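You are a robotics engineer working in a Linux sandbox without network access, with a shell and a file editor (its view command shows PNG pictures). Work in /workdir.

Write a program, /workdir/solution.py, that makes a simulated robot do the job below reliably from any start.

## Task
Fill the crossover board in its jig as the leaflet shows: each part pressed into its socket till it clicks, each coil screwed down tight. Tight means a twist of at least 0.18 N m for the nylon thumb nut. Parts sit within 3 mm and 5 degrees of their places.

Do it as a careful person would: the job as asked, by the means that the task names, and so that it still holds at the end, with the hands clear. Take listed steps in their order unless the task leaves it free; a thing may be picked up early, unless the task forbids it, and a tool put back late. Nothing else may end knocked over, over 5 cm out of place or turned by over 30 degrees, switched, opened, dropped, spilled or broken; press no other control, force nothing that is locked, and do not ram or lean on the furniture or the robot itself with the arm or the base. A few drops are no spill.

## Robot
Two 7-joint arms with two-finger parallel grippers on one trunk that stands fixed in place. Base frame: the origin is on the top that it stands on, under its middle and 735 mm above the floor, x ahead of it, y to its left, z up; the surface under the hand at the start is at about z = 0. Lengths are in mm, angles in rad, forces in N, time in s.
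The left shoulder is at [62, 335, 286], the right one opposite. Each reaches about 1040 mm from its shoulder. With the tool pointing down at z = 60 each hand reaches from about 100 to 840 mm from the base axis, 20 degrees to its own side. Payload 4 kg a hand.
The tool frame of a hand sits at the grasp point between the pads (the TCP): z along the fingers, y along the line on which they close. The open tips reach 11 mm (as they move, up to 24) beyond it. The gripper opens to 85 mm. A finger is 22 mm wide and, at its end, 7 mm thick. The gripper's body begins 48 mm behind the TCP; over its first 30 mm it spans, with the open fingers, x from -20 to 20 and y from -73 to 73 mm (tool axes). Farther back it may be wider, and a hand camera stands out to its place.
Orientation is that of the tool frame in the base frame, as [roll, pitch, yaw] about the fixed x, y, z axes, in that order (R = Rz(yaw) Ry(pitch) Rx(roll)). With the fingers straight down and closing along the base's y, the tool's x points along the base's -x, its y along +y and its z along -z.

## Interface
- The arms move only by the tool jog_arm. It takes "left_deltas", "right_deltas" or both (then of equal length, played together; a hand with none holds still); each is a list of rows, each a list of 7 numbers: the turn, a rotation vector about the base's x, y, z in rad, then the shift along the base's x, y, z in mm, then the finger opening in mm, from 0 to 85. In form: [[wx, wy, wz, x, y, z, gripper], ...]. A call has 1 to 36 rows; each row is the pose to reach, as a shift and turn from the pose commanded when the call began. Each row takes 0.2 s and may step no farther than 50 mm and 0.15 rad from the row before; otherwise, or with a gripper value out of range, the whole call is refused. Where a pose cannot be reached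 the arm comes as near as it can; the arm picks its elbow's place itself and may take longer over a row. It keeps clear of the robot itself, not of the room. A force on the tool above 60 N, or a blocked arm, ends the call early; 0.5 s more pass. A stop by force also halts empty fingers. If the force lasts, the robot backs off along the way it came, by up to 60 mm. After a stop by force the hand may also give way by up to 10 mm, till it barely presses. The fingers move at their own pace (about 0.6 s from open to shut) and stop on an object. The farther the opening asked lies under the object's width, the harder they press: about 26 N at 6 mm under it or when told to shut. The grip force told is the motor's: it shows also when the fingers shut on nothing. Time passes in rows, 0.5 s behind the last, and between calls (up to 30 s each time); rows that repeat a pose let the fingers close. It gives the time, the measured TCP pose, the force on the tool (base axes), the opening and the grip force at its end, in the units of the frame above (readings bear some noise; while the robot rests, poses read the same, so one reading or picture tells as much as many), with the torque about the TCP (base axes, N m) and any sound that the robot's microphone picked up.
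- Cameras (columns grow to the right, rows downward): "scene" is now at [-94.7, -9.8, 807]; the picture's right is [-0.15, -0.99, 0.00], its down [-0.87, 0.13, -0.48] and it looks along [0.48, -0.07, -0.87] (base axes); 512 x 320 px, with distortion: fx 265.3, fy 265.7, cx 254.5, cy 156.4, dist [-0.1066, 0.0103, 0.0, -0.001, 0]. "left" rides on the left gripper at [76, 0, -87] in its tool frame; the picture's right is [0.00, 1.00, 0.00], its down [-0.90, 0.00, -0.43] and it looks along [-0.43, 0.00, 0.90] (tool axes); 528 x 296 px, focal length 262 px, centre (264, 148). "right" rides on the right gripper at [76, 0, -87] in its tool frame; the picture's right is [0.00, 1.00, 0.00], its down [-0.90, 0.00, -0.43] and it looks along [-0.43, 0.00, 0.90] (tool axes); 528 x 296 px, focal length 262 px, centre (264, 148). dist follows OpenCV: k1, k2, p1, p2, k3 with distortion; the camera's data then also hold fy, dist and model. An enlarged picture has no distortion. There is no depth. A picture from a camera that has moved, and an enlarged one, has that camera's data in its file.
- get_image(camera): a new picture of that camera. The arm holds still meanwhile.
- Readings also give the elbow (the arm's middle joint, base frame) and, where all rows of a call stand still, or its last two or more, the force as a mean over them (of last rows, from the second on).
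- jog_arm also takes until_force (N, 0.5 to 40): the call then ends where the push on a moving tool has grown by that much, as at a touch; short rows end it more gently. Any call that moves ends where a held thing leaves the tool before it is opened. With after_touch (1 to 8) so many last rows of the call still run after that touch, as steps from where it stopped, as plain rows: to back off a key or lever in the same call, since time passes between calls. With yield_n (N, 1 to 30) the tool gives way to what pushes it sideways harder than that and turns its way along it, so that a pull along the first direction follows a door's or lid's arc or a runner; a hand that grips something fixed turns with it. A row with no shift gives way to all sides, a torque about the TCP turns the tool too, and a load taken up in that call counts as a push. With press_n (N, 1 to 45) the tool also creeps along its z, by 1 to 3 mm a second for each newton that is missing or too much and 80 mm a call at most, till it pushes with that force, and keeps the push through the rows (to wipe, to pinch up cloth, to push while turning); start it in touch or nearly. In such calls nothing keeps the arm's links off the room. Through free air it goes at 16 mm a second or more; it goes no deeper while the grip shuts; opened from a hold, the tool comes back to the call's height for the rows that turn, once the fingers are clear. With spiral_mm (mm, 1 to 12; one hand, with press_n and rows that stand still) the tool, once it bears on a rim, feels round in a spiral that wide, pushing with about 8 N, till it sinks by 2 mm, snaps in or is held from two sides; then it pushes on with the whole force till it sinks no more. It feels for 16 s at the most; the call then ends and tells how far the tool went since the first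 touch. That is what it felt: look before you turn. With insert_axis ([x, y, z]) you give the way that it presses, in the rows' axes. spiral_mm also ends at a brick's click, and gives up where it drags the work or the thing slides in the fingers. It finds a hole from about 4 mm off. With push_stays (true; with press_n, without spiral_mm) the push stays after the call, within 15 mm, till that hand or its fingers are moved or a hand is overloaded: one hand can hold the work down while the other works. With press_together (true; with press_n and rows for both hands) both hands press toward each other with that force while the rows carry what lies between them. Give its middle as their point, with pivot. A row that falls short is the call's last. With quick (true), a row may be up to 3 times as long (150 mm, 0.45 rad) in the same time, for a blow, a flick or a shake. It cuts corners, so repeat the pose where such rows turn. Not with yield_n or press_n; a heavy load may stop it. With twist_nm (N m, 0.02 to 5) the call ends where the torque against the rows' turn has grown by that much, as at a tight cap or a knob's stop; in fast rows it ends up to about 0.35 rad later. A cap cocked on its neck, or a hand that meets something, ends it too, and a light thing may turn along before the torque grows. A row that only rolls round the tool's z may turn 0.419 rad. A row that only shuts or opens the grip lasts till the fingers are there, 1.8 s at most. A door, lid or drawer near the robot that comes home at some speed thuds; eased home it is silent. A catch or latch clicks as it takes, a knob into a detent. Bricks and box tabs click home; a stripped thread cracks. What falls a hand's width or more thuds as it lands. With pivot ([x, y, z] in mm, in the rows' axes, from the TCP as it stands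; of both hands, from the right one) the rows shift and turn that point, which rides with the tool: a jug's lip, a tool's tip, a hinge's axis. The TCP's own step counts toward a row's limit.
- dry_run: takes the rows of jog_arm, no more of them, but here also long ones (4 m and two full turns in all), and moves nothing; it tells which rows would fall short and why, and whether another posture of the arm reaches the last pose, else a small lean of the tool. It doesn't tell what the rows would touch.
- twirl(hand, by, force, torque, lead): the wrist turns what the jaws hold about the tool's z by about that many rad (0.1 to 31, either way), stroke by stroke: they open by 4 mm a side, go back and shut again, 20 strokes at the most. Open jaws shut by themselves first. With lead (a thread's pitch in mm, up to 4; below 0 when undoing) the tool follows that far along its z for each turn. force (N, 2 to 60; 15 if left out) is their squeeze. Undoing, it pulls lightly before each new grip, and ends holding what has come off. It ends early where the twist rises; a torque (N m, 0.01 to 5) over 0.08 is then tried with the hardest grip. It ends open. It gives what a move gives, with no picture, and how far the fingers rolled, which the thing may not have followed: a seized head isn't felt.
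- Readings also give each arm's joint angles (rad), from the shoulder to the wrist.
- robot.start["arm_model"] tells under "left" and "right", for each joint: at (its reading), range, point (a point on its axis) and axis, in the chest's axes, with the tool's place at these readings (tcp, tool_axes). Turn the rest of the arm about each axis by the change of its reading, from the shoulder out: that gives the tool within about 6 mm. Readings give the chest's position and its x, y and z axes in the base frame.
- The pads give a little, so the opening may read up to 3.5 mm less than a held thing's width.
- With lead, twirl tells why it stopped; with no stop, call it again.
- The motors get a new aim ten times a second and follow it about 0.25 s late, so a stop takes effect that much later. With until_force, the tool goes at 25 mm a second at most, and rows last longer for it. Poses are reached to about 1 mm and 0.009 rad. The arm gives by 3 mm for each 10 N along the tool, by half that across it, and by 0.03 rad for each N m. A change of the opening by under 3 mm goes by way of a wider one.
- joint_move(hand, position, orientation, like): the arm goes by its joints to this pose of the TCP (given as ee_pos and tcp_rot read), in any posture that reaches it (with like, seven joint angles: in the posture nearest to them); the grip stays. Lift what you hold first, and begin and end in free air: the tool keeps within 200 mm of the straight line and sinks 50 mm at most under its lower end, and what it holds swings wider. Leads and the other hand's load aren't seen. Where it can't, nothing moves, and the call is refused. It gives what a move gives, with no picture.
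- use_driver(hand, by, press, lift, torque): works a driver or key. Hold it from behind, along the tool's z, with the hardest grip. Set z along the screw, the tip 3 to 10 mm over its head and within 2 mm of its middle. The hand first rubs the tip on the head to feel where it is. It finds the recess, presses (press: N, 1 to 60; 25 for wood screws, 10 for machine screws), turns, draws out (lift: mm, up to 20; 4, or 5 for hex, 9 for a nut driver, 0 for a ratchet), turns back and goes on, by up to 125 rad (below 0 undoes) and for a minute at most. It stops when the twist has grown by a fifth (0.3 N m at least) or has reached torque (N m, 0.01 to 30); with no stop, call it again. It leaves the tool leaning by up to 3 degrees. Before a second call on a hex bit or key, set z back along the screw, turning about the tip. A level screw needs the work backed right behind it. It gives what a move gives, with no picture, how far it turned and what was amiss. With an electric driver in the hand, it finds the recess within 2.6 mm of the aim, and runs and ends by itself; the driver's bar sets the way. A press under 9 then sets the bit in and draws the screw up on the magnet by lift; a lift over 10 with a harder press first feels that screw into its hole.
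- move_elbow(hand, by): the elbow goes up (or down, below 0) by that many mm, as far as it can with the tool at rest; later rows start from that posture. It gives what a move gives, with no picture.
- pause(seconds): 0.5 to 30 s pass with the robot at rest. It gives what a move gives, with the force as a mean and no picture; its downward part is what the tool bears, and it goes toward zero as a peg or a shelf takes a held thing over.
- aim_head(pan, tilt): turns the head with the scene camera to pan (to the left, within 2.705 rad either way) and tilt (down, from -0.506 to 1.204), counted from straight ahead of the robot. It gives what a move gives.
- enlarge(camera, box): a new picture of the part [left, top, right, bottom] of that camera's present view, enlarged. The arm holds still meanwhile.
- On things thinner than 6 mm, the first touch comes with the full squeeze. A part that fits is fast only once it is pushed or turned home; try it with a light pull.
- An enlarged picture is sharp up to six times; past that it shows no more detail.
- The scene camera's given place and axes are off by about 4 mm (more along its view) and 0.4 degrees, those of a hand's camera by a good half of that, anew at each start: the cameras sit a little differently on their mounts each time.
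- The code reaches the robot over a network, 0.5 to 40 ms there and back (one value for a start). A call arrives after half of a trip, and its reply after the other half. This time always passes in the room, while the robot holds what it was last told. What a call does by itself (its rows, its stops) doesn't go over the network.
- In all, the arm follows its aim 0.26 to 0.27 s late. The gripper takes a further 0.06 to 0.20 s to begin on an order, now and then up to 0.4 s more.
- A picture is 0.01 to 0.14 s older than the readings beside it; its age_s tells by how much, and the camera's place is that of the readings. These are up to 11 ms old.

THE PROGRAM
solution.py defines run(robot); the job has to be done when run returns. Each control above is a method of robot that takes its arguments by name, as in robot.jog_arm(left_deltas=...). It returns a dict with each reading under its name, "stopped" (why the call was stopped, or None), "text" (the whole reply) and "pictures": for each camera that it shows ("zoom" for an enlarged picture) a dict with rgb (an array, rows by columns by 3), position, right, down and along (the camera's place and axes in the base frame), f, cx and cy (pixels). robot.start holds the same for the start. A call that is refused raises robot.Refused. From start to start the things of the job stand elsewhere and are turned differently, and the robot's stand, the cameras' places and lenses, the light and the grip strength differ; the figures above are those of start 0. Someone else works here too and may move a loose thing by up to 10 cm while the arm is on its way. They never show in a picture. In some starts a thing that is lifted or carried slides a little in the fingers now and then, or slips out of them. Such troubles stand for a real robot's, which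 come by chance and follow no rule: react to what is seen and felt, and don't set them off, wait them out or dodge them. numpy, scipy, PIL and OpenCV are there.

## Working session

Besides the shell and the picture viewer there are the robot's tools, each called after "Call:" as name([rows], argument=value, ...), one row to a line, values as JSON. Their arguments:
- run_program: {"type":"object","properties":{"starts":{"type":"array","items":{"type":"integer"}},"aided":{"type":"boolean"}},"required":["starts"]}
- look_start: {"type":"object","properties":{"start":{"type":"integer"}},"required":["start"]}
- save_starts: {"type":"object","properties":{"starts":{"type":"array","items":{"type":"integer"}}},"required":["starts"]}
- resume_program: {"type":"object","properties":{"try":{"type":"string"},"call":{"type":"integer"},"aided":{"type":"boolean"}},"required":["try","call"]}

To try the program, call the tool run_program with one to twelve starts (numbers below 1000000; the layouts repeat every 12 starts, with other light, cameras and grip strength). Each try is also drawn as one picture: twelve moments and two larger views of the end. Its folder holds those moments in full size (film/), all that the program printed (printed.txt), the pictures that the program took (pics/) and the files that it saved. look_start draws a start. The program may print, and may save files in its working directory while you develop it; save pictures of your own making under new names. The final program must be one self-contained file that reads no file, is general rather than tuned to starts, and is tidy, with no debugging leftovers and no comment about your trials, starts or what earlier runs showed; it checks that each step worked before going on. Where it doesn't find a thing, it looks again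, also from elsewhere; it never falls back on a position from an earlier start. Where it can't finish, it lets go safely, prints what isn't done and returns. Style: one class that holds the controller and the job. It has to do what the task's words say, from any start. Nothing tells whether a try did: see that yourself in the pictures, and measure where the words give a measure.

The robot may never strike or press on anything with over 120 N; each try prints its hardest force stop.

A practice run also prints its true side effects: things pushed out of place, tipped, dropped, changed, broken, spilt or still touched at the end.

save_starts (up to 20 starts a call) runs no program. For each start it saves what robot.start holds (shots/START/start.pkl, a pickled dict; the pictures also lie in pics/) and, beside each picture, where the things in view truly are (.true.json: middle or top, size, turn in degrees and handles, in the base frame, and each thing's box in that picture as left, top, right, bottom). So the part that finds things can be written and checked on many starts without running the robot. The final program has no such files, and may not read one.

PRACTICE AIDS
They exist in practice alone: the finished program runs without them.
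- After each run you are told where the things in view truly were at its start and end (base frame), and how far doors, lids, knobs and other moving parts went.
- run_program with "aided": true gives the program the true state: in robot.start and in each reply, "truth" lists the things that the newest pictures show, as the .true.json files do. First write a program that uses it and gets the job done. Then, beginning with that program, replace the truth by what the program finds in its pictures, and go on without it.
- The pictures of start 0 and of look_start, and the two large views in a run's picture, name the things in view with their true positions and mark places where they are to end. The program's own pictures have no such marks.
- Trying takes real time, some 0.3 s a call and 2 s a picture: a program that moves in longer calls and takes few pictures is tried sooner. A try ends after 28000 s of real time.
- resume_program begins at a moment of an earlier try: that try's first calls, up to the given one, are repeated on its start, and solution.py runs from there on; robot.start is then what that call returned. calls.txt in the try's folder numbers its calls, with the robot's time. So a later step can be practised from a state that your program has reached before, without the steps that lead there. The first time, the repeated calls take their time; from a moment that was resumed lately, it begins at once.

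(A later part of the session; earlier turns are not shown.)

Call:
run_program(starts=[64,65,66,67,68,69,70,71,72,73,74,75], aided=false)

```text
start 64: the program ran to its end; ended at 2091 s after 1169 calls; force stops 0; side effects: none; picture: runs/026_start64/film.png
truly, at the start (base frame, mm): large copper coil middle [412.0, 164.0, 12.0], turned -30.0 degrees; medium copper coil middle [433.0, 272.0, 10.0], turned 43.0 degrees; small copper coil middle [47.0, 134.0, 9.0], turned -78.0 degrees; blue capacitor middle [310.0, 343.0, 10.0], turned -8.0 degrees; ceramic resistor middle [73.0, 196.0, 6.0], turned -114.0 degrees; yellow capacitor middle [285.0, -541.0, 9.0], turned -116.0 degrees; ceramic resistor middle [424.0, 67.0, 6.0], turned -23.0 degrees; yellow capacitor middle [437.0, 4.0, 12.0], turned 175.0 degrees; blue capacitor middle [316.0, -592.0, 10.0], turned -76.0 degrees; green terminal block middle [302.0, -283.0, 7.0], turned -104.0 degrees; red capacitor middle [459.0, 55.0, 6.0], turned -105.0 degrees; plug-in fuse middle [183.0, -208.0, 5.0], turned -129.0 degrees; grey terminal block middle [467.0, -66.0, 7.0], turned 127.0 degrees; red capacitor middle [276.0, 287.0, 10.0], turned -179.0 degrees; grey terminal block middle [436.0, 377.0, 7.0], turned 37.0 degrees; nylon thumb nut middle [144.0, -204.0, 7.0], turned -40.0 degrees
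truly, at the end (base frame, mm): large copper coil middle [372.0, -32.0, 26.0], turned -40.0 degrees; medium copper coil middle [372.0, -120.0, 24.0], turned -1.0 degrees; small copper coil middle [372.0, -206.0, 22.0], turned -151.0 degrees; blue capacitor middle [315.0, -235.0, 35.0], turned -90.0 degrees; ceramic resistor middle [315.0, -45.0, 26.0], turned -90.0 degrees; yellow capacitor middle [315.0, -197.0, 32.0], turned -90.0 degrees; ceramic resistor middle [315.0, -159.0, 26.0], turned -90.0 degrees; ceramic resistor middle [315.0, -121.0, 26.0], turned 90.0 degrees; yellow capacitor middle [315.0, -83.0, 32.0], turned 90.0 degrees; blue capacitor middle [315.0, -6.0, 35.0], turned 90.0 degrees; green terminal block middle [267.0, -10.0, 26.0], turned 90.0 degrees; red capacitor middle [267.0, -55.0, 28.0], turned 90.0 degrees; plug-in fuse middle [267.0, -98.0, 26.0], turned 90.0 degrees; grey terminal block middle [267.0, -142.0, 26.0], turned 90.0 degrees; red capacitor middle [267.0, -187.0, 28.0], turned 90.0 degrees; grey terminal block middle [267.0, -230.0, 26.0], turned -90.0 degrees
sim 2090.7 real 3119 cpu 227 MB 322

start 65: the program ran to its end; ended at 3155 s after 1767 calls; force stops 0; side effects: none; picture: runs/026_start65/film.png
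truly, at the start (base frame, mm): large copper coil middle [303.0, 315.0, 12.0], turned -35.0 degrees; medium copper coil middle [399.0, 332.0, 10.0], turned -74.0 degrees; small copper coil middle [414.0, 39.0, 9.0], turned -125.0 degrees; blue capacitor middle [444.0, -149.0, 10.0], turned 99.0 degrees; ceramic resistor middle [141.0, -79.0, 6.0], turned 118.0 degrees; yellow capacitor middle [454.0, -434.0, 9.0], turned -49.0 degrees; ceramic resistor middle [475.0, 227.0, 6.0], turned -80.0 degrees; yellow capacitor middle [149.0, -160.0, 15.0], turned 112.0 degrees; blue capacitor middle [43.0, -495.0, 10.0], turned 134.0 degrees; green terminal block middle [382.0, -338.0, 7.0], turned 137.0 degrees; red capacitor middle [184.0, -175.0, 6.0], turned -146.0 degrees; plug-in fuse middle [406.0, -551.0, 5.0], turned -166.0 degrees; grey terminal block middle [203.0, -256.0, 7.0], turned 87.0 degrees; red capacitor middle [70.0, 44.0, 6.0], turned -34.0 degrees; grey terminal block middle [441.0, 118.0, 7.0], turned 22.0 degrees; nylon thumb nut middle [430.0, -497.0, 7.0], turned -96.0 degrees
truly, at the end (base frame, mm): large copper coil middle [372.0, -82.0, 26.0], turned -50.0 degrees; medium copper coil middle [372.0, -171.0, 24.0], turned -126.0 degrees; small copper coil middle [371.0, -255.0, 22.0], turned -141.0 degrees; blue capacitor middle [315.0, -284.0, 35.0], turned 90.0 degrees; ceramic resistor middle [315.0, -94.0, 26.0], turned 90.0 degrees; yellow capacitor middle [315.0, -246.0, 32.0], turned 90.0 degrees; ceramic resistor middle [315.0, -170.0, 26.0], turned 90.0 degrees; ceramic resistor middle [315.0, -208.0, 26.0], turned 90.0 degrees; yellow capacitor middle [315.0, -132.0, 32.0], turned 90.0 degrees; blue capacitor middle [315.0,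 -56.0, 35.0], turned 90.0 degrees; green terminal block middle [267.0, -60.0, 26.0], turned 90.0 degrees; red capacitor middle [267.0, -104.0, 28.0], turned 90.0 degrees; plug-in fuse middle [267.0, -149.0, 26.0], turned -90.0 degrees; grey terminal block middle [267.0, -280.0, 26.0], turned 90.0 degrees; red capacitor middle [267.0, -236.0, 28.0], turned 90.0 degrees; grey terminal block middle [267.0, -192.0, 26.0], turned -90.0 degrees
Trouble at 127 s: the large coil has slid in the fingers.
Trouble at 232 s: the medium coil isn't where it was.
Trouble at 632 s: the thumb nut slipped out of the right hand.
Trouble at 1790 s: the red capacitor slipped out of the right hand.
Trouble at 1970 s: the yellow capacitor isn't where it was.
Trouble at 2376 s: the blue capacitor slipped out of the left hand.
sim 3154.6 real 4598 cpu 505 MB 334

start 66: the program ran to its end; ended at 2136 s after 1243 calls; force stops 0; side effects: none; picture: runs/026_start66/film.png
truly, at the start (base frame, mm): large copper coil middle [430.0, 61.0, 12.0], turned -155.0 degrees; medium copper coil middle [448.0, 223.0, 10.0], turned 140.0 degrees; small copper coil middle [161.0, -137.0, 9.0], turned -36.0 degrees; blue capacitor middle [351.0, 287.0, 10.0], turned 11.0 degrees; ceramic resistor middle [75.0, 125.0, 6.0], turned -46.0 degrees; yellow capacitor middle [462.0, -430.0, 9.0], turned 127.0 degrees; ceramic resistor middle [392.0, 145.0, 6.0], turned 174.0 degrees; ceramic resistor middle [441.0, -257.0, 6.0], turned 73.0 degrees; yellow capacitor middle [148.0, 236.0, 9.0], turned -110.0 degrees; blue capacitor middle [365.0, -392.0, 10.0], turned -75.0 degrees; green terminal block middle [164.0, -221.0, 7.0], turned -114.0 degrees; red capacitor middle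 [277.0, 7.0, 6.0], turned 178.0 degrees; plug-in fuse middle [373.0, -489.0, 5.0], turned -103.0 degrees; grey terminal block middle [290.0, -598.0, 7.0], turned 27.0 degrees; red capacitor middle [431.0, 133.0, 6.0], turned -107.0 degrees; grey terminal block middle [388.0, 217.0, 7.0], turned -49.0 degrees
truly, at the end (base frame, mm): large copper coil middle [373.0, -83.0, 26.0], turned 178.0 degrees; medium copper coil middle [372.0, -170.0, 24.0], turned 99.0 degrees; small copper coil middle [372.0, -256.0, 22.0], turned -24.0 degrees; blue capacitor middle [315.0, -285.0, 35.0], turned -90.0 degrees; ceramic resistor middle [315.0, -208.0, 26.0], turned 90.0 degrees; yellow capacitor middle [316.0, -132.0, 32.0], turned 90.0 degrees; ceramic resistor middle [316.0, -94.0, 26.0], turned 90.0 degrees; ceramic resistor middle [316.0, -170.0, 26.0], turned -90.0 degrees; yellow capacitor middle [315.0, -246.0, 32.0], turned 90.0 degrees; blue capacitor middle [316.0, -57.0, 35.0], turned 90.0 degrees; green terminal block middle [267.0, -60.0, 26.0], turned 90.0 degrees; red capacitor middle [267.0, -237.0, 28.0], turned -90.0 degrees; grey terminal block middle [267.0, -280.0, 26.0], turned -90.0 degrees; red capacitor middle [267.0, -105.0, 28.0], turned -90.0 degrees; grey terminal block middle [267.0, -192.0, 26.0], turned -90.0 degrees; nylon thumb nut middle [372.0, -171.0, 41.0], turned -141.0 degrees
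Trouble at 252 s: the small coil slipped out of the left hand.
sim 2135.8 real 3291 cpu 232 MB 304

start 67: the program ran to its end; ended at 2736 s after 1507 calls; force stops 0; side effects: none; picture: runs/026_start67/film.png
truly, at the start (base frame, mm): large copper coil middle [439.0, 63.0, 12.0], turned -152.0 degrees; medium copper coil middle [49.0, 104.0, 10.0], turned 100.0 degrees; small copper coil middle [435.0, 243.0, 9.0], turned 171.0 degrees; blue capacitor middle [119.0, 76.0, 10.0], turned -127.0 degrees; ceramic resistor middle [456.0, -35.0, 6.0], turned -109.0 degrees; yellow capacitor middle [98.0, -224.0, 9.0], turned 144.0 degrees; ceramic resistor middle [434.0, 357.0, 6.0], turned 72.0 degrees; ceramic resistor middle [387.0, -461.0, 6.0], turned 134.0 degrees; yellow capacitor middle [376.0, 231.0, 9.0], turned -178.0 degrees; green terminal block middle [408.0, -517.0, 7.0], turned 37.0 degrees; red capacitor middle [329.0, 273.0, 6.0], turned -62.0 degrees; plug-in fuse middle [468.0, -351.0, 5.0], turned -101.0 degrees; grey terminal block middle [212.0, -281.0, 7.0], turned 66.0 degrees; red capacitor middle [146.0, -50.0, 6.0], turned -69.0 degrees; grey terminal block middle [311.0, 302.0, 7.0], turned 25.0 degrees; nylon thumb nut middle [191.0, -140.0, 7.0], turned 78.0 degrees
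truly, at the end (base frame, mm): large copper coil middle [372.0, -82.0, 26.0], turned 180.0 degrees; medium copper coil middle [372.0, -170.0, 24.0], turned 36.0 degrees; small copper coil middle [371.0, -255.0, 22.0], turned 114.0 degrees; blue capacitor middle [315.0, -284.0, 35.0], turned -90.0 degrees; ceramic resistor middle [315.0, -94.0, 26.0], turned 90.0 degrees; yellow capacitor middle [315.0, -246.0, 32.0], turned 90.0 degrees; ceramic resistor middle [315.0, -208.0, 26.0], turned -90.0 degrees; ceramic resistor middle [315.0, -170.0, 26.0], turned 90.0 degrees; yellow capacitor middle [315.0, -132.0, 32.0], turned -90.0 degrees; blue capacitor middle [315.0, -56.0, 35.0], turned -90.0 degrees; green terminal block middle [267.0, -60.0, 26.0], turned 90.0 degrees; red capacitor middle [266.0, -236.0, 28.0], turned 90.0 degrees; grey terminal block middle [267.0, -192.0, 26.0], turned 90.0 degrees; red capacitor middle [267.0, -104.0, 28.0], turned -90.0 degrees; grey terminal block middle [266.0, -280.0, 26.0], turned 90.0 degrees; nylon thumb nut middle [372.0, -170.0, 41.0], turned 59.0 degrees
Trouble at 1052 s: the left hand closed to 22 mm on a width of 30 mm.
Trouble at 1486 s: the red capacitor slipped out of the right hand.
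Trouble at 1574 s: the red capacitor slipped out of the left hand.
Trouble at 2309 s: the green terminal block slipped out of the right hand.
sim 2736.0 real 4100 cpu 391 MB 344

start 68: the program ran to its end; ended at 2301 s after 1331 calls; force stops 0; side effects: none; picture: runs/026_start68/film.png
truly, at the start (base frame, mm): large copper coil middle [434.0, 188.0, 12.0], turned -111.0 degrees; medium copper coil middle [94.0, -42.0, 10.0], turned -81.0 degrees; small copper coil middle [453.0, -36.0, 9.0], turned -158.0 degrees; blue capacitor middle [86.0, 80.0, 10.0], turned 71.0 degrees; ceramic resistor middle [264.0, 283.0, 6.0], turned 11.0 degrees; yellow capacitor middle [437.0, -272.0, 9.0], turned 18.0 degrees; ceramic resistor middle [138.0, 6.0, 6.0], turned -39.0 degrees; yellow capacitor middle [161.0, 228.0, 9.0], turned 17.0 degrees; blue capacitor middle [451.0, -415.0, 10.0], turned 84.0 degrees; green terminal block middle [400.0, -550.0, 7.0], turned 170.0 degrees; red capacitor middle [356.0, 209.0, 6.0], turned 169.0 degrees; grey terminal block middle [431.0, -542.0, 7.0], turned 47.0 degrees; red capacitor middle [434.0, 39.0, 6.0], turned -14.0 degrees; grey terminal block middle [193.0, -85.0, 7.0], turned -147.0 degrees; nylon thumb nut middle [165.0, -321.0, 7.0], turned 178.0 degrees; nylon thumb nut middle [477.0, -575.0, 7.0], turned -71.0 degrees
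truly, at the end (base frame, mm): large copper coil middle [372.0, -83.0, 26.0], turned -163.0 degrees; medium copper coil middle [372.0, -171.0, 24.0], turned -82.0 degrees; small copper coil middle [373.0, -256.0, 22.0], turned 173.0 degrees; blue capacitor middle [315.0, -57.0, 35.0], turned 90.0 degrees; ceramic resistor middle [316.0, -171.0, 26.0], turned -90.0 degrees; yellow capacitor middle [315.0, -133.0, 32.0], turned 90.0 degrees; ceramic resistor middle [315.0, -95.0, 26.0], turned -90.0 degrees; ceramic resistor middle [316.0, -209.0, 26.0], turned -90.0 degrees; yellow capacitor middle [316.0, -247.0, 32.0], turned 90.0 degrees; blue capacitor middle [316.0, -285.0, 35.0], turned 90.0 degrees; green terminal block middle [267.0, -61.0, 26.0], turned -90.0 degrees; red capacitor middle [267.0, -105.0, 28.0], turned 90.0 degrees; grey terminal block middle [267.0, -281.0, 26.0], turned 90.0 degrees; red capacitor middle [267.0, -237.0, 28.0], turned 90.0 degrees; grey terminal block middle [267.0, -193.0, 26.0], turned -90.0 degrees; nylon thumb nut middle [372.0, -171.0, 41.0], turned 98.0 degrees
Trouble at 113 s: the large coil isn't where it was.
Trouble at 1975 s: the green terminal block slipped out of the left hand.
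sim 2300.8 real 3466 cpu 268 MB 334

start 69: the program ran to its end; ended at 2986 s after 1714 calls; force stops 0; side effects: xo left board was pushed out of place; picture: runs/026_start69/film.png
truly, at the start (base frame, mm): large copper coil middle [381.0, 238.0, 12.0], turned 131.0 degrees; medium copper coil middle [17.0, 155.0, 10.0], turned 143.0 degrees; small copper coil middle [399.0, -239.0, 9.0], turned -27.0 degrees; blue capacitor middle [163.0, 230.0, 10.0], turned 92.0 degrees; ceramic resistor middle [153.0, -39.0, 6.0], turned 140.0 degrees; yellow capacitor middle [96.0, -270.0, 9.0], turned -86.0 degrees; ceramic resistor middle [358.0, -31.0, 6.0], turned -12.0 degrees; yellow capacitor middle [124.0, 78.0, 9.0], turned -155.0 degrees; blue capacitor middle [303.0, -496.0, 10.0], turned 138.0 degrees; green terminal block middle [442.0, -586.0, 7.0], turned 112.0 degrees; red capacitor middle [365.0, 118.0, 6.0], turned -169.0 degrees; plug-in fuse middle [396.0, -307.0, 5.0], turned -38.0 degrees; grey terminal block middle [311.0, -600.0, 7.0], turned -77.0 degrees; red capacitor middle [152.0, -116.0, 6.0], turned -176.0 degrees; grey terminal block middle [327.0, -35.0, 7.0], turned -93.0 degrees; nylon thumb nut middle [68.0, -565.0, 7.0], turned -123.0 degrees
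truly, at the end (base frame, mm): large copper coil middle [322.0, -132.0, 26.0], turned 128.0 degrees; medium copper coil middle [322.0, -221.0, 24.0], turned 159.0 degrees; small copper coil middle [322.0, -306.0, 22.0], turned -32.0 degrees; blue capacitor middle [265.0, -335.0, 35.0], turned -90.0 degrees; ceramic resistor middle [265.0, -144.0, 26.0], turned 90.0 degrees; yellow capacitor middle [265.0, -182.0, 32.0], turned -90.0 degrees; ceramic resistor middle [265.0, -220.0, 26.0], turned -90.0 degrees; ceramic resistor middle [118.0, -400.0, 6.0], turned 80.0 degrees; yellow capacitor middle [265.0, -296.0, 32.0], turned -90.0 degrees; blue capacitor middle [265.0, -107.0, 35.0], turned -90.0 degrees; green terminal block middle [217.0, -110.0, 26.0], turned 90.0 degrees; red capacitor middle [217.0, -287.0, 28.0], turned -90.0 degrees; plug-in fuse middle [217.0, -199.0, 26.0], turned 90.0 degrees; grey terminal block middle [217.0, -330.0, 26.0], turned 90.0 degrees; red capacitor middle [217.0, -155.0, 28.0], turned 90.0 degrees; grey terminal block middle [217.0, -242.0, 26.0], turned -90.0 degrees
Trouble at 177 s: the right hand closed to 37 mm on a width of 46 mm.
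Trouble at 1499 s: there is no room to grip the resistor.
Trouble at 1707 s: there is no room to grip the resistor.
Trouble at 1722 s: there is no room to grip the resistor.
Trouble at 1738 s: there is no room to grip the resistor.
Trouble at 1753 s: there is no room to grip the resistor.
Trouble at 1768 s: there is no room to grip the resistor.
Trouble at 1784 s: there is no room to grip the resistor.
Trouble at 1799 s: there is no room to grip the resistor.
Trouble at 1815 s: there is no room to grip the resistor.
Trouble at 1883 s: the left hand can't get at the red capacitor's place.
Trouble at 2125 s: the yellow capacitor caught on something.
Trouble at 2189 s: the right hand met something 10 mm before its grip.
Not done: the resistor at [  0. -38.] on the board.
sim 2986.2 real 4259 cpu 475 MB 513

start 70: the program ran to its end; ended at 2235 s after 1221 calls; force stops 0; side effects: none; picture: runs/026_start70/film.png
truly, at the start (base frame, mm): large copper coil middle [130.0, 7.0, 12.0], turned -47.0 degrees; medium copper coil middle [335.0, 321.0, 10.0], turned 175.0 degrees; small copper coil middle [411.0, 83.0, 9.0], turned 112.0 degrees; blue capacitor middle [356.0, 165.0, 10.0], turned 89.0 degrees; ceramic resistor middle [180.0, 255.0, 11.0], turned 0.0 degrees; ceramic resistor middle [422.0, 220.0, 6.0], turned 36.0 degrees; ceramic resistor middle [389.0, -319.0, 6.0], turned 115.0 degrees; yellow capacitor middle [268.0, 321.0, 9.0], turned -170.0 degrees; blue capacitor middle [459.0, -375.0, 10.0], turned -158.0 degrees; green terminal block middle [337.0, -344.0, 7.0], turned -90.0 degrees; red capacitor middle [148.0, -145.0, 6.0], turned -88.0 degrees; plug-in fuse middle [396.0, -394.0, 5.0], turned -114.0 degrees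; grey terminal block middle [312.0, -282.0, 7.0], turned 171.0 degrees; red capacitor middle [380.0, 254.0, 6.0], turned 11.0 degrees; grey terminal block middle [448.0, 120.0, 7.0], turned -90.0 degrees; nylon thumb nut middle [453.0, -534.0, 7.0], turned 171.0 degrees
truly, at the end (base frame, mm): large copper coil middle [373.0, -32.0, 26.0], turned -52.0 degrees; medium copper coil middle [372.0, -120.0, 24.0], turned 112.0 degrees; small copper coil middle [372.0, -206.0, 22.0], turned 69.0 degrees; blue capacitor middle [316.0, -234.0, 35.0], turned -90.0 degrees; ceramic resistor middle [316.0, -158.0, 26.0], turned 90.0 degrees; yellow capacitor middle [316.0, -196.0, 32.0], turned 90.0 degrees; ceramic resistor middle [316.0, -44.0, 26.0], turned 90.0 degrees; ceramic resistor middle [315.0, -120.0, 26.0], turned -90.0 degrees; yellow capacitor middle [316.0, -82.0, 32.0], turned 90.0 degrees; blue capacitor middle [316.0, -6.0, 35.0], turned 90.0 degrees; green terminal block middle [268.0, -10.0, 26.0], turned 90.0 degrees; red capacitor middle [268.0, -186.0, 28.0], turned 90.0 degrees; plug-in fuse middle [268.0, -98.0, 26.0], turned 90.0 degrees; grey terminal block middle [268.0, -230.0, 26.0], turned 90.0 degrees; red capacitor middle [268.0, -54.0, 28.0], turned 90.0 degrees; grey terminal block middle [268.0, -142.0, 26.0], turned 90.0 degrees
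Trouble at 862 s: the thumb nut isn't where it was.
sim 2234.6 real 3343 cpu 268 MB 327

start 71: the program ran to its end; ended at 2196 s after 1237 calls; force stops 0; side effects: none; picture: runs/026_start71/film.png
truly, at the start (base frame, mm): large copper coil middle [256.0, 285.0, 12.0], turned 77.0 degrees; medium copper coil middle [417.0, 261.0, 10.0], turned 94.0 degrees; small copper coil middle [453.0, 28.0, 9.0], turned 144.0 degrees; blue capacitor middle [191.0, -230.0, 10.0], turned -90.0 degrees; ceramic resistor middle [439.0, -193.0, 6.0], turned 174.0 degrees; yellow capacitor middle [451.0, -331.0, 9.0], turned 54.0 degrees; ceramic resistor middle [191.0, 44.0, 6.0], turned -141.0 degrees; ceramic resistor middle [195.0, -385.0, 6.0], turned 82.0 degrees; yellow capacitor middle [404.0, -37.0, 9.0], turned 159.0 degrees; blue capacitor middle [181.0, -274.0, 10.0], turned 147.0 degrees; green terminal block middle [407.0, -722.0, 7.0], turned -129.0 degrees; red capacitor middle [190.0, -65.0, 6.0], turned -102.0 degrees; grey terminal block middle [149.0, -368.0, 7.0], turned 168.0 degrees; red capacitor middle [175.0, -148.0, 6.0], turned 114.0 degrees; grey terminal block middle [108.0, 188.0, 7.0], turned 3.0 degrees; nylon thumb nut middle [454.0, -491.0, 7.0], turned -176.0 degrees
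truly, at the end (base frame, mm): large copper coil middle [373.0, -132.0, 26.0], turned 32.0 degrees; medium copper coil middle [373.0, -220.0, 24.0], turned 48.0 degrees; small copper coil middle [372.0, -305.0, 22.0], turned 73.0 degrees; blue capacitor middle [316.0, -106.0, 35.0], turned -90.0 degrees; ceramic resistor middle [316.0, -220.0, 26.0], turned 90.0 degrees; yellow capacitor middle [315.0, -182.0, 32.0], turned 90.0 degrees; ceramic resistor middle [316.0, -144.0, 26.0], turned 90.0 degrees; ceramic resistor middle [315.0, -258.0, 26.0], turned 90.0 degrees; yellow capacitor middle [315.0, -296.0, 32.0], turned -90.0 degrees; blue capacitor middle [315.0, -334.0, 35.0], turned -90.0 degrees; green terminal block middle [268.0, -110.0, 26.0], turned -90.0 degrees; red capacitor middle [267.0, -286.0, 28.0], turned 90.0 degrees; plug-in fuse middle [267.0, -199.0, 26.0], turned -90.0 degrees; grey terminal block middle [267.0, -242.0, 26.0], turned 90.0 degrees; red capacitor middle [267.0, -154.0, 28.0], turned 90.0 degrees; grey terminal block middle [267.0, -330.0, 26.0], turned 90.0 degrees
Trouble at 2078 s: the grey terminal block can't be handed over.
sim 2196.0 real 3339 cpu 228 MB 309

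start 72: the program ran to its end; ended at 2132 s after 1193 calls; force stops 0; side effects: none; picture: runs/026_start72/film.png
truly, at the start (base frame, mm): large copper coil middle [388.0, 143.0, 12.0], turned 136.0 degrees; medium copper coil middle [460.0, 303.0, 10.0], turned 170.0 degrees; small copper coil middle [428.0, 71.0, 9.0], turned 0.0 degrees; blue capacitor middle [144.0, -213.0, 10.0], turned -98.0 degrees; ceramic resistor middle [225.0, 277.0, 6.0], turned 73.0 degrees; yellow capacitor middle [202.0, -271.0, 9.0], turned 84.0 degrees; ceramic resistor middle [155.0, -81.0, 6.0], turned -53.0 degrees; ceramic resistor middle [151.0, -323.0, 6.0], turned 168.0 degrees; yellow capacitor middle [189.0, 143.0, 9.0], turned 177.0 degrees; blue capacitor middle [291.0, -328.0, 15.0], turned -87.0 degrees; green terminal block middle [424.0, -450.0, 7.0], turned 1.0 degrees; red capacitor middle [387.0, 299.0, 6.0], turned -113.0 degrees; plug-in fuse middle [190.0, -187.0, 5.0], turned 54.0 degrees; grey terminal block middle [468.0, -132.0, 7.0], turned -78.0 degrees; red capacitor middle [456.0, 193.0, 6.0], turned 89.0 degrees; grey terminal block middle [221.0, -105.0, 7.0], turned 95.0 degrees
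truly, at the end (base frame, mm): large copper coil middle [372.0, -82.0, 26.0], turned 116.0 degrees; medium copper coil middle [372.0, -171.0, 24.0], turned 110.0 degrees; small copper coil middle [372.0, -256.0, 22.0], turned -23.0 degrees; blue capacitor middle [315.0, -284.0, 35.0], turned -90.0 degrees; ceramic resistor middle [315.0, -94.0, 26.0], turned -90.0 degrees; yellow capacitor middle [316.0, -246.0, 32.0], turned -90.0 degrees; ceramic resistor middle [315.0, -170.0, 26.0], turned -90.0 degrees; ceramic resistor middle [315.0, -208.0, 26.0], turned 90.0 degrees; yellow capacitor middle [315.0, -132.0, 32.0], turned 90.0 degrees; blue capacitor middle [315.0, -56.0, 35.0], turned -90.0 degrees; green terminal block middle [267.0, -61.0, 26.0], turned -90.0 degrees; red capacitor middle [267.0, -237.0, 28.0], turned 90.0 degrees; plug-in fuse middle [267.0, -148.0, 26.0], turned -90.0 degrees; grey terminal block middle [267.0, -281.0, 26.0], turned -90.0 degrees; red capacitor middle [267.0, -105.0, 28.0], turned 90.0 degrees; grey terminal block middle [267.0, -193.0, 26.0], turned 90.0 degrees
sim 2132.0 real 3196 cpu 225 MB 304

start 73: the program ran to its end; ended at 3359 s after 1871 calls; force stops 0; side effects: none; picture: runs/026_start73/film.png
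truly, at the start (base frame, mm): large copper coil middle [436.0, 75.0, 12.0], turned 71.0 degrees; medium copper coil middle [375.0, 171.0, 10.0], turned 57.0 degrees; small copper coil middle [357.0, 271.0, 9.0], turned 52.0 degrees; blue capacitor middle [582.0, 54.0, 10.0], turned -11.0 degrees; ceramic resistor middle [190.0, -138.0, 6.0], turned -19.0 degrees; yellow capacitor middle [431.0, -575.0, 9.0], turned -1.0 degrees; ceramic resistor middle [233.0, 1.0, 6.0], turned -106.0 degrees; ceramic resistor middle [458.0, -224.0, 6.0], turned -145.0 degrees; yellow capacitor middle [131.0, -6.0, 9.0], turned -129.0 degrees; blue capacitor middle [291.0, -334.0, 10.0], turned 68.0 degrees; green terminal block middle [305.0, -641.0, 7.0], turned -19.0 degrees; red capacitor middle [137.0, -180.0, 6.0], turned 172.0 degrees; plug-in fuse middle [328.0, -347.0, 5.0], turned -161.0 degrees; grey terminal block middle [33.0, -454.0, 7.0], turned 0.0 degrees; red capacitor middle [154.0, 60.0, 6.0], turned 19.0 degrees; grey terminal block middle [462.0, 165.0, 7.0], turned -146.0 degrees
truly, at the end (base frame, mm): large copper coil middle [372.0, -82.0, 26.0], turned 154.0 degrees; medium copper coil middle [371.0, -170.0, 24.0], turned -3.0 degrees; small copper coil middle [371.0, -256.0, 22.0], turned 83.0 degrees; blue capacitor middle [315.0, -284.0, 35.0], turned 90.0 degrees; ceramic resistor middle [315.0, -208.0, 26.0], turned 90.0 degrees; yellow capacitor middle [315.0, -246.0, 32.0], turned 90.0 degrees; ceramic resistor middle [315.0, -94.0, 26.0], turned -90.0 degrees; ceramic resistor middle [315.0, -170.0, 26.0], turned -90.0 degrees; yellow capacitor middle [316.0, -132.0, 32.0], turned 90.0 degrees; blue capacitor middle [316.0, -56.0, 35.0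], turned 90.0 degrees; green terminal block middle [267.0, -60.0, 26.0], turned -90.0 degrees; red capacitor middle [267.0, -236.0, 28.0], turned 90.0 degrees; plug-in fuse middle [267.0, -149.0, 26.0], turned -90.0 degrees; grey terminal block middle [267.0, -280.0, 26.0], turned 90.0 degrees; red capacitor middle [267.0, -104.0, 28.0], turned 90.0 degrees; grey terminal block middle [267.0, -192.0, 26.0], turned 90.0 degrees
Trouble at 110 s: the large coil isn't where it was.
Trouble at 170 s: the large coil slipped out of the right hand.
Trouble at 272 s: the large coil slipped out of the right hand.
Trouble at 2575 s: the green terminal block slipped out of the right hand.
Trouble at 2692 s: the green terminal block slipped out of the left hand.
sim 3359.2 real 4813 cpu 618 MB 332

start 74: the program ran to its end; ended at 2051 s after 1207 calls; force stops 0; side effects: none; picture: runs/026_start74/film.png
truly, at the start (base frame, mm): large copper coil middle [105.0, 79.0, 12.0], turned -168.0 degrees; medium copper coil middle [296.0, 390.0, 10.0], turned -34.0 degrees; small copper coil middle [452.0, -211.0, 9.0], turned 0.0 degrees; blue capacitor middle [150.0, 230.0, 10.0], turned -112.0 degrees; ceramic resistor middle [446.0, -10.0, 6.0], turned 125.0 degrees; yellow capacitor middle [436.0, -272.0, 12.0], turned -12.0 degrees; ceramic resistor middle [189.0, 288.0, 6.0], turned -16.0 degrees; ceramic resistor middle [373.0, -427.0, 6.0], turned 180.0 degrees; yellow capacitor middle [464.0, 75.0, 9.0], turned -114.0 degrees; blue capacitor middle [258.0, -534.0, 10.0], turned 177.0 degrees; green terminal block middle [486.0, -476.0, 7.0], turned -85.0 degrees; red capacitor middle [463.0, 145.0, 6.0], turned 118.0 degrees; plug-in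 fuse middle [396.0, -355.0, 5.0], turned 68.0 degrees; grey terminal block middle [153.0, -78.0, 7.0], turned -45.0 degrees; red capacitor middle [408.0, 160.0, 6.0], turned -17.0 degrees; grey terminal block middle [479.0, 239.0, 7.0], turned -121.0 degrees
truly, at the end (base frame, mm): large copper coil middle [373.0, -32.0, 26.0], turned 154.0 degrees; medium copper coil middle [373.0, -120.0, 24.0], turned -110.0 degrees; small copper coil middle [372.0, -206.0, 22.0], turned -35.0 degrees; blue capacitor middle [316.0, -6.0, 35.0], turned 90.0 degrees; ceramic resistor middle [315.0, -158.0, 26.0], turned -90.0 degrees; yellow capacitor middle [315.0, -82.0, 32.0], turned -90.0 degrees; ceramic resistor middle [315.0, -120.0, 26.0], turned -90.0 degrees; ceramic resistor middle [315.0, -44.0, 26.0], turned -90.0 degrees; yellow capacitor middle [315.0, -196.0, 32.0], turned 90.0 degrees; blue capacitor middle [316.0, -234.0, 35.0], turned 90.0 degrees; green terminal block middle [267.0, -10.0, 26.0], turned -90.0 degrees; red capacitor middle [267.0, -55.0, 28.0], turned 90.0 degrees; grey terminal block middle [267.0, -142.0, 26.0], turned 90.0 degrees; red capacitor middle [267.0, -186.0, 28.0], turned 90.0 degrees; grey terminal block middle [267.0, -230.0, 26.0], turned -90.0 degrees; nylon thumb nut middle [372.0, -32.0, 45.0], turned 63.0 degrees
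sim 2050.8 real 3175 cpu 237 MB 308

start 75: the program ran to its end; ended at 2599 s after 1371 calls; force stops 0; side effects: none; picture: runs/026_start75/film.png
truly, at the start (base frame, mm): large copper coil middle [91.0, -60.0, 12.0], turned 2.0 degrees; medium copper coil middle [-20.0, 125.0, 10.0], turned -125.0 degrees; small copper coil middle [360.0, 108.0, 9.0], turned -26.0 degrees; blue capacitor middle [440.0, 144.0, 10.0], turned -145.0 degrees; ceramic resistor middle [124.0, -160.0, 6.0], turned -70.0 degrees; yellow capacitor middle [147.0, -283.0, 9.0], turned -176.0 degrees; ceramic resistor middle [331.0, 339.0, 6.0], turned 116.0 degrees; ceramic resistor middle [310.0, -609.0, 6.0], turned 69.0 degrees; yellow capacitor middle [261.0, 127.0, 9.0], turned 115.0 degrees; blue capacitor middle [350.0, -352.0, 10.0], turned 166.0 degrees; green terminal block middle [368.0, -487.0, 7.0], turned -80.0 degrees; red capacitor middle [389.0, -103.0, 6.0], turned 149.0 degrees; plug-in fuse middle [446.0, -542.0, 5.0], turned -149.0 degrees; grey terminal block middle [104.0, -194.0, 7.0], turned -118.0 degrees; red capacitor middle [385.0, 169.0, 6.0], turned 178.0 degrees; grey terminal block middle [324.0, 243.0, 7.0], turned 111.0 degrees
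truly, at the end (base frame, mm): large copper coil middle [323.0, -83.0, 26.0], turned -11.0 degrees; medium copper coil middle [323.0, -171.0, 24.0], turned 159.0 degrees; small copper coil middle [323.0, -255.0, 22.0], turned -52.0 degrees; blue capacitor middle [266.0, -284.0, 35.0], turned 90.0 degrees; ceramic resistor middle [266.0, -94.0, 26.0], turned -90.0 degrees; yellow capacitor middle [266.0, -246.0, 32.0], turned 90.0 degrees; ceramic resistor middle [266.0, -208.0, 26.0], turned -90.0 degrees; ceramic resistor middle [266.0, -170.0, 26.0], turned -90.0 degrees; yellow capacitor middle [266.0, -132.0, 32.0], turned 90.0 degrees; blue capacitor middle [266.0, -56.0, 35.0], turned -90.0 degrees; green terminal block middle [217.0, -60.0, 26.0], turned 90.0 degrees; red capacitor middle [218.0, -237.0, 28.0], turned -90.0 degrees; plug-in fuse middle [218.0, -149.0, 26.0], turned -90.0 degrees; grey terminal block middle [218.0, -192.0, 26.0], turned -90.0 degrees; red capacitor middle [218.0, -104.0, 28.0], turned -90.0 degrees; grey terminal block middle [217.0, -280.0, 26.0], turned -90.0 degrees
Trouble at 135 s: the large coil isn't where it was.
sim 2598.9 real 3763 cpu 302 MB 374
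```

```bash
cd /workdir; cat runs/026_start69/printed.txt | cut -c1-300 | head -40; awk '/^1[2-9][0-9][0-9] #.*INSTALL resistor/{f=1} f' runs/026_start69/log.txt | cut -c1-260 | head -150
```

```text
Trouble at 177 s: the right hand closed to 37 mm on a width of 46 mm.
Trouble at 1499 s: there is no room to grip the resistor.
Trouble at 1707 s: there is no room to grip the resistor.
Trouble at 1722 s: there is no room to grip the resistor.
Trouble at 1738 s: there is no room to grip the resistor.
Trouble at 1753 s: there is no room to grip the resistor.
Trouble at 1768 s: there is no room to grip the resistor.
Trouble at 1784 s: there is no room to grip the resistor.
Trouble at 1799 s: there is no room to grip the resistor.
Trouble at 1815 s: there is no room to grip the resistor.
Trouble at 1883 s: the left hand can't get at the red capacitor's place.
Trouble at 2125 s: the yellow capacitor caught on something.
Trouble at 2189 s: the right hand met something 10 mm before its grip.
Not done: the resistor at [  0. -38.] on the board.
sim 2986.2 real 4259 cpu 475 MB 513
1478 #750 real2133 INSTALL resistor [ 265. -144.   29.]
  1499 examine coil [ 136. -379.   20.] [0] []
    ['install', 'plug_in', 'fetch']
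>> Trouble at 1499 s: there is no room to grip the resistor.
1499 #762 real2162 INSTALL resistor [ 265. -144.   29.]
  1512 examine grey [160. -75.  10.] [0] []
  1525 examine blue [109. -80.  10.] [0] []
  1525 #779 pick resistor left [155. -41.   6.] c1.6 tilt12 play5 X grip[ 0.   21.09  1.41] z[-0.   -0.98 -0.21]
    in left d[ 0.54 -0.16  0.08] r[-0.12 -0.2  -0.12]
    closed left 30.0 29.8 18.0 [0.3, 0.7, 0.7]
    held resistor q0.49 s22 c0.26 w44 2 vs prior (tool) [-0.6   0.    0.03] [ 0.08  1.5  -0.04] 
    in right d[ 0.47 -0.05 -0.26] r[ 0.   -0.19  0.27]
    closed right 11.0 11.3 18.1 [1.6, 0.3, -0.6]
    held resistor q0.44 s24 c0.27 w56 3 vs prior (tool) [ 0.01 -0.07 -0.42] [ 0.07 -0.35 -0.01] 
    slid False d[0.49 0.01 0.74] r[-0.   -1.76  0.02] own-vs-all d[-0.22  0.01 -0.25] r[0.04 0.5  0.02]
    1602 #828 jog_arm right {'until_force': 4} F[0.5, 0.3, 0.5] p[266.0, -143.9, 55.4] op10.9 ["stopped in row 9 (right hand): the force on the tool changed by as much as was asked; the commanded pose now lies on the row's line, as far along as the tool got"]
    height d[ 0.6  -0.1   4.43] r[-0.18  0.22 -0.1 ] [0.5, 0.3, 0.5]
    height d[ 0.6  -0.1   4.43] r[-0.18  0.22 -0.1 ] [0.5, 0.3, 0.5]
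    1603 #829 jog_arm right {'press_n': 16, 'insert_axis': [0, 0, -1]} F[-2.2, -0.8, 11.1] p[265.9, -143.7, 50.9] op10.9 ['heard: snap']
    1604 #830 jog_arm right {'press_n': 16, 'insert_axis': [0, 0, -1]} F[-1.9, -2.4, 18.9] p[265.8, -143.7, 50.8] op10.9 []
    stands_out 0.10983377346484247 
1608 #834 real2311 INSTALL resistor [ 265. -220.   29.]
  1614 examine coil [317. -24.  20.] [0] []
  1614 #842 pick resistor right [355. -31.   6.] c1.0 tilt0 play5 X grip[-0.   19.31 -0.  ] z[-0. -1.  0.]
    in right d[ 0.1   0.16 -0.28] r[-0.2  -0.23 -0.09]
    closed right 30.0 30.1 17.0 [-0.8, -0.2, 0.1]
    held resistor q0.43 s27 c0.20 w61 2 vs prior (tool) [-0.12  0.04 -0.6 ] [0.1  2.79 0.03] 
    in left d[-0.1   0.47 -0.53] r[-0.04 -0.2   0.03]
    closed left 11.0 11.0 16.5 [0.5, -0.6, 0.5]
    held resistor q0.61 s70 c0.90 w114 3 vs prior (tool) [ 0.07 -0.02  0.09] [-0.2   0.05 -0.01] 
    slid False d[ 0.08 -0.02  0.38] r[ 0.02  1.22 -0.04] own-vs-all d[-0.28  0.01 -0.32] r[-0.04  0.21  0.01]
    1686 #890 jog_arm left {'until_force': 4} F[0.9, 0.9, 0.7] p[264.8, -219.7, 54.4] op11.0 ["stopped in row 9 (left hand): the force on the tool changed by as much as was asked; the commanded pose now lies on the row's line, as far along as the tool got"]
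    height d[-0.01  0.55  4.84] r[0.42 0.18 0.02] [0.9, 0.9, 0.7]
    height d[-0.01  0.55  4.84] r[0.42 0.18 0.02] [0.9, 0.9, 0.7]
    1687 #891 jog_arm left {'press_n': 16, 'insert_axis': [0, 0, -1]} F[0.3, 3.6, 9.1] p[265.0, -220.0, 49.6] op11.0 ['heard: snap']
    1688 #892 jog_arm left {'press_n': 16, 'insert_axis': [0, 0, -1]} F[-0.4, 5.3, 15.9] p[265.0, -220.1, 49.5] op11.0 []
    stands_out 0.1826501917923089 
1691 #896 real2440 INSTALL resistor [ 265. -258.   29.]
  1707 examine white [ 117. -403.    6.] [0] ['resistor q0.62 s69 c0.58 w112 [ 117.  -403.5    5.5] up[ 0.  1. -0.]']
    ['install', 'plug_in', 'fetch']
>> Trouble at 1707 s: there is no room to grip the resistor.
1707 #906 real2469 INSTALL resistor [ 265. -258.   29.]
  1722 examine white [ 117. -403.    5.] [0] ['resistor q0.61 s69 c0.58 w112 [ 117.  -403.4    5.5] up[ 0.  1. -0.]']
    ['install', 'plug_in', 'fetch']
>> Trouble at 1722 s: there is no room to grip the resistor.
1722 #914 real2494 INSTALL resistor [ 265. -258.   29.]
  1738 examine white [ 117. -403.    5.] [0] ['resistor q0.61 s69 c0.57 w112 [ 117.  -403.4    5.5] up[ 0.  1. -0.]']
    ['install', 'plug_in', 'fetch']
>> Trouble at 1738 s: there is no room to grip the resistor.
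1738 #922 real2519 INSTALL resistor [ 265. -258.   29.]
  1753 examine white [ 117. -403.    5.] [0] ['resistor q0.60 s67 c0.57 w112 [ 117.  -403.6    5.5] up[ 0.  1. -0.]']
    ['install', 'plug_in', 'fetch']
>> Trouble at 1753 s: there is no room to grip the resistor.
1753 #930 real2543 INSTALL resistor [ 265. -258.   29.]
  1768 examine white [ 117. -404.    6.] [0] ['resistor q0.59 s67 c0.53 w112 [ 117.3 -403.4    5.5] up[0. 1. 0.]']
    ['install', 'plug_in', 'fetch']
>> Trouble at 1768 s: there is no room to grip the resistor.
1768 #938 real2579 INSTALL resistor [ 265. -258.   29.]
  1784 examine white [ 117. -403.    6.] [0] ['resistor q0.61 s69 c0.58 w112 [ 117.  -403.5    5.5] up[ 0.  1. -0.]']
    ['install', 'plug_in', 'fetch']
>> Trouble at 1784 s: there is no room to grip the resistor.
1784 #946 real2605 INSTALL resistor [ 265. -258.   29.]
  1799 examine white [ 117. -403.    5.] [0] ['resistor q0.59 s67 c0.56 w112 [ 117.  -403.5    5.5] up[ 0.  1. -0.]']
    ['install', 'plug_in', 'fetch']
>> Trouble at 1799 s: there is no room to grip the resistor.
1799 #954 real2630 INSTALL resistor [ 265. -258.   29.]
  1815 examine white [ 117. -404.    6.] [0] ['resistor q0.62 s69 c0.59 w112 [ 117.  -403.5    5.5] up[-0.  1. -0.]']
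    ['install', 'plug_in', 'fetch']
>> Trouble at 1815 s: there is no room to grip the resistor.
1815 #962 real2654 INSTALL red capacitor [ 217. -154.   31.]
  1832 examine red [ 151. -113.   10.] [0] ['red capacitor q0.73 s79 c0.95 w109 [ 152.2 -113.1    5.5] up[-0.  1.  0.]']
  1839 examine grey [ 173. -131.   10.] [0] []
  1839 #978 pick red capacitor right [ 152. -113.    5.] c1.5 tilt12 play5 X grip[-0.   21.4  -7.72] z[ 0.   -0.98 -0.21]
    in right d[-0.38 -0.26 -0.35] r[ 0.08  0.43 -0.07]
    closed right 26.0 26.0 16.8 [-0.2, -0.1, 0.5]
    held red capacitor q0.74 s54 c0.97 w72 2 vs prior (tool) [-0.63  0.01  0.09] [ 0.01 -0.83  0.02] 
    in left d[-0.24  0.79  0.12] r[-0.11  0.07 -0.33]
    closed left 11.0 11.2 15.9 [0.4, 0.4, -0.5]
    held red capacitor q0.60 s46 c0.99 w77 3 vs prior (tool) [-0.17 -0.23 -0.17] [179.65  -0.86   2.  ] 
    ['install', 'plug_in', 'hover', 'come_over']
>> Trouble at 1883 s: the left hand can't get at the red capacitor's place.
  1883 set_aside left red capacitor
    1901 #1018 jog_arm left {'until_force': 4} F[-0.4, -0.4, 0.6] p[381.3, 14.6, 33.6] op10.6 ["stopped in row 15 (left hand): the force on the tool changed by as much as was asked; the commanded pose now lies on the row's line, as far along as the tool got"]
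    at [390.04  19.89  15.59]
1903 #1020 real2779 INSTALL red capacitor [ 217. -154.   31.]
  1909 examine red [390.  20.  16.] [0] ['red capacitor q0.70 s81 c0.97 w117 [369.8   9.7  13. ] up[-1. -0. -0.]']
  1909 #1028 pick red capacitor right [370.  10.  13.] c1.6 tilt0 play5 Y grip[-12.6   0.  -12. ] z[ 1. -0.  0.]
    in right d[-0.23  0.45 -0.78] r[0.03 0.17 0.07]
    closed right 11.0 10.7 16.5 [0.6, -1.2, 1.1]
    held red capacitor q0.62 s40 c0.80 w65 2 vs prior (tool) [-1.9  -0.14  1.31] [ 0.26 -0.91  0.83] 
    in left d[0.17 0.19 0.36] r[ 0.23 -0.21  0.1 ]
    closed left 11.0 11.1 16.5 [0.4, 0.0, 0.5]
    held red capacitor q0.57 s64 c0.94 w113 3 vs prior (tool) [-1.12 -0.06  0.64] [-0.14 -1.6   0.25] 
    slid False d[ 0.4  -0.04  0.2 ] r[-0.04  1.06 -0.07] own-vs-all d[-0.83 -0.   -0.94] r[ 0.01 -0.42  0.01]
    1987 #1076 jog_arm left {'until_force': 4} F[0.8, -0.4, 1.3] p[217.4, -154.9, 60.1] op10.7 ["stopped in row 9 (left hand): the force on the tool changed by as much as was asked; the commanded pose now lies on the row's line, as far along as the tool got"]
    height d[0.14 0.46 5.71] r[0.06 0.12 0.16] [0.8, -0.4, 1.3]
    height d[0.14 0.46 5.71] r[0.06 0.12 0.16] [0.8, -0.4, 1.3]
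    1988 #1077 jog_arm left {'press_n': 16, 'insert_axis': [0, 0, -1]} F[-1.4, 1.2, 9.5] p[217.1, -154.7, 54.7] op11.2 ['heard: snap']
    1990 #1078 jog_arm left {'press_n': 16, 'insert_axis': [0, 0, -1]} F[-1.6, 3.2, 16.2] p[217.1, -154.9, 54.5] op11.2 []
    stands_out -0.0022766833237781725 
1994 #1082 real2912 INSTALL red capacitor [ 217. -286.   31.]
  2000 examine red [363. 121.  10.] [0] ['red capacitor q0.71 s80 c0.93 w113 [364.  121.2   5.5] up[-0.  1.  0.]']
  2000 #1090 pick red capacitor right [364. 121.   5.] c0.2 tilt0 play5 X grip[ 0.   19.61  0.  ] z[ 0. -1. -0.]
    in right d[0.13 0.17 0.01] r[ 0.03 -0.23 -0.17]
    closed right 26.0 25.9 16.6 [0.4, 1.1, 0.0]
    held red capacitor q0.70 s33 c0.84 w47 2 vs prior (tool) [-0.64 -0.    0.27] [-0.06  1.98  0.01] 
    in left d[ 0.72 -0.04  0.62] r[ 0.18 -0.4  -0.06]
    closed left 11.0 11.3 16.2 [-0.6, 0.9, 0.6]
    held red capacitor q0.69 s36 c1.00 w53 3 vs prior (tool) [-0.33 -0.05 -0.46] [0.19 0.85 0.03] 
    slid False d[ 0.81 -0.01  1.07] r[-0.01  1.12 -0.02] own-vs-all d[-0.69 -0.   -0.97] r[-0.   -1.31 -0.01]
    2078 #1137 jog_arm left {'until_force': 4} F[-0.7, 0.3, 1.2] p[216.8, -287.9, 52.6] op10.9 ["stopped in row 10 (left hand): the force on the tool changed by as much as was asked; the commanded pose now lies on the row's line, as far along as the tool got"]
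    height d[ 0.7  -0.19  4.76] r[0.02 0.04 0.13] [-0.7, 0.3, 1.2]
    height d[ 0.7  -0.19  4.76] r[0.02 0.04 0.13] [-0.7, 0.3, 1.2]
    2079 #1138 jog_arm left {'press_n': 16, 'insert_axis': [0, 0, -1]} F[0.2, 5.1, 10.3] p[216.8, -287.0, 47.2] op10.9 ['heard: snap']
    2080 #1139 jog_arm left {'press_n': 16, 'insert_axis': [0, 0, -1]} F[-1.3, 6.5, 15.7] p[216.8, -287.0, 47.2] op11.3 []
    stands_out -0.8709450041468081 
2084 #1143 real3052 INSTALL yellow capacitor [ 265. -182.   35.]
  2106 examine grey [ 110. -246.   10.] [0] []
  2106 #1155 pick yellow capacitor right [  96. -273.    9.] c2.4 tilt36 play5 X grip[  0.    17.66 -22.1 ] z[-0.   -0.81  0.59]
    in right d[-0.29 -0.51 -0.45] r[-0.1   0.08 -0.26]
    closed right 32.0 31.8 16.6 [0.1, 0.8, 0.6]
    2125 #1165 jog_arm right {'until_force': 12} F[0.3, -0.1, -0.6] p[94.3, -251.4, 45.7] op31.8 ["stopped in row 7 (right hand): the force on the tool changed by as much as was asked; the commanded pose now lies on the row's line, as far along as the tool got
    ['install', 'plug_in', 'fetch', 'pick_up', 'pick_up']
>> Trouble at 2125 s: the yellow capacitor caught on something.
  2128 set_aside right yellow capacitor
    2136 #1169 jog_arm right {'until_force': 4} F[-0.3, -0.5, 0.5] p[352.1, 187.3, 37.4] op31.8 ["stopped in row 12 (right hand): the force on the tool changed by as much as was asked; the commanded pose now lies on the row's line, as far along as the tool got
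    at [375.07 184.89   9.  ]
2138 #1171 real3119 INSTALL yellow capacitor [ 265. -182.   35.]
  2156 examine yellow [375. 185.   9.] [0] ['yellow capacitor q0.67 s88 c0.91 w131 [369.5 186.1   9. ] up[ 0.  1. -0.]']
  2156 #1184 pick yellow capacitor right [370. 186.   9.] c0.2 tilt0 play5 X grip[ 0.   15.63 -0.  ] z[ 0. -1.  0.]
    2189 #1193 jog_arm right {'until_force': 4} F[0.2, 0.1, 1.3] p[369.1, 186.0, 34.2] op41.7 ["stopped in row 4 (right hand): the force on the tool changed by as much as was asked; the commanded pose now lies on the row's line, as far along as the tool got"]
    in right d[-0.42  0.12 -9.56] r[-0.1   0.11  0.01]
    ['install', 'plug_in', 'fetch', 'pick_up', 'pick_up', 'come_in', 'come_in']
>> Trouble at 2189 s: the right hand met something 10 mm before its grip.
  2203 scan [370. 186.   9.] [('coil', [363.0, 213.0]), ('grey', [346.0, -16.0])]
2203 #1203 real3201 INSTALL yellow capacitor [ 265. -182.   35.]
  2210 examine yellow [370. 186.   9.] [0] ['yellow capacitor q0.74 s99 c0.95 w133 [369.3 185.9  11.2] up[ 0.   1.  -0.1]']
  2218 examine coil [363. 213.  20.] [0] []
  2218 #1219 pick yellow capacitor right [369. 186.  11.] c0.4 tilt0 play5 X grip[-0.   14.27  2.49] z[-0.   -0.99  0.14]
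    in right d[0.54 0.07 0.3 ] r[-0.21  0.12 -0.16]
    closed right 32.0 32.2 16.9 [0.8, 0.0, -0.3]
    held yellow capacitor q0.72 s57 c0.99 w78 2 vs prior (tool) [ 0.06  0.03 -0.03] [0.03 1.15 0.06] 
    in left d[-0.01  0.09  0.13] r[0.23 0.44 0.27]
    closed left 18.0 18.6 18.5 [-0.1, 0.7, 0.2]
    held yellow capacitor q0.66 s102 c0.97 w154 3 vs prior (tool) [-0.23 -0.14 -0.48] [ 0.88 -0.74  0.25] 
    slid False d[ 0.04 -0.02 -0.04] r[-0.01  0.01  0.05] own-vs-all d[ 0.06  0.   -0.19] r[-0.06  0.18  0.01]
    2302 #1269 jog_arm left {'until_force': 4} F[-0.1, 0.6, 0.4] p[266.0, -181.5, 59.0] op18.0 ["stopped in row 8 (left hand): the force on the tool changed by as much as was asked; the commanded pose now lies on the row's line, as far along as the tool got"]
    height d[-0.89 -0.08  5.59] r[ 0.21  0.   -0.13] [-0.1, 0.6, 0.4]
    height d[-0.89 -0.08  5.59] r[ 0.21  0.   -0.13] [-0.1, 0.6, 0.4]
    2303 #1270 jog_arm left {'press_n': 16, 'insert_axis': [0, 0, -1]} F[-0.8, 2.8, 9.4] p[265.2, -181.6, 53.2] op18.0 ['heard: snap']
```

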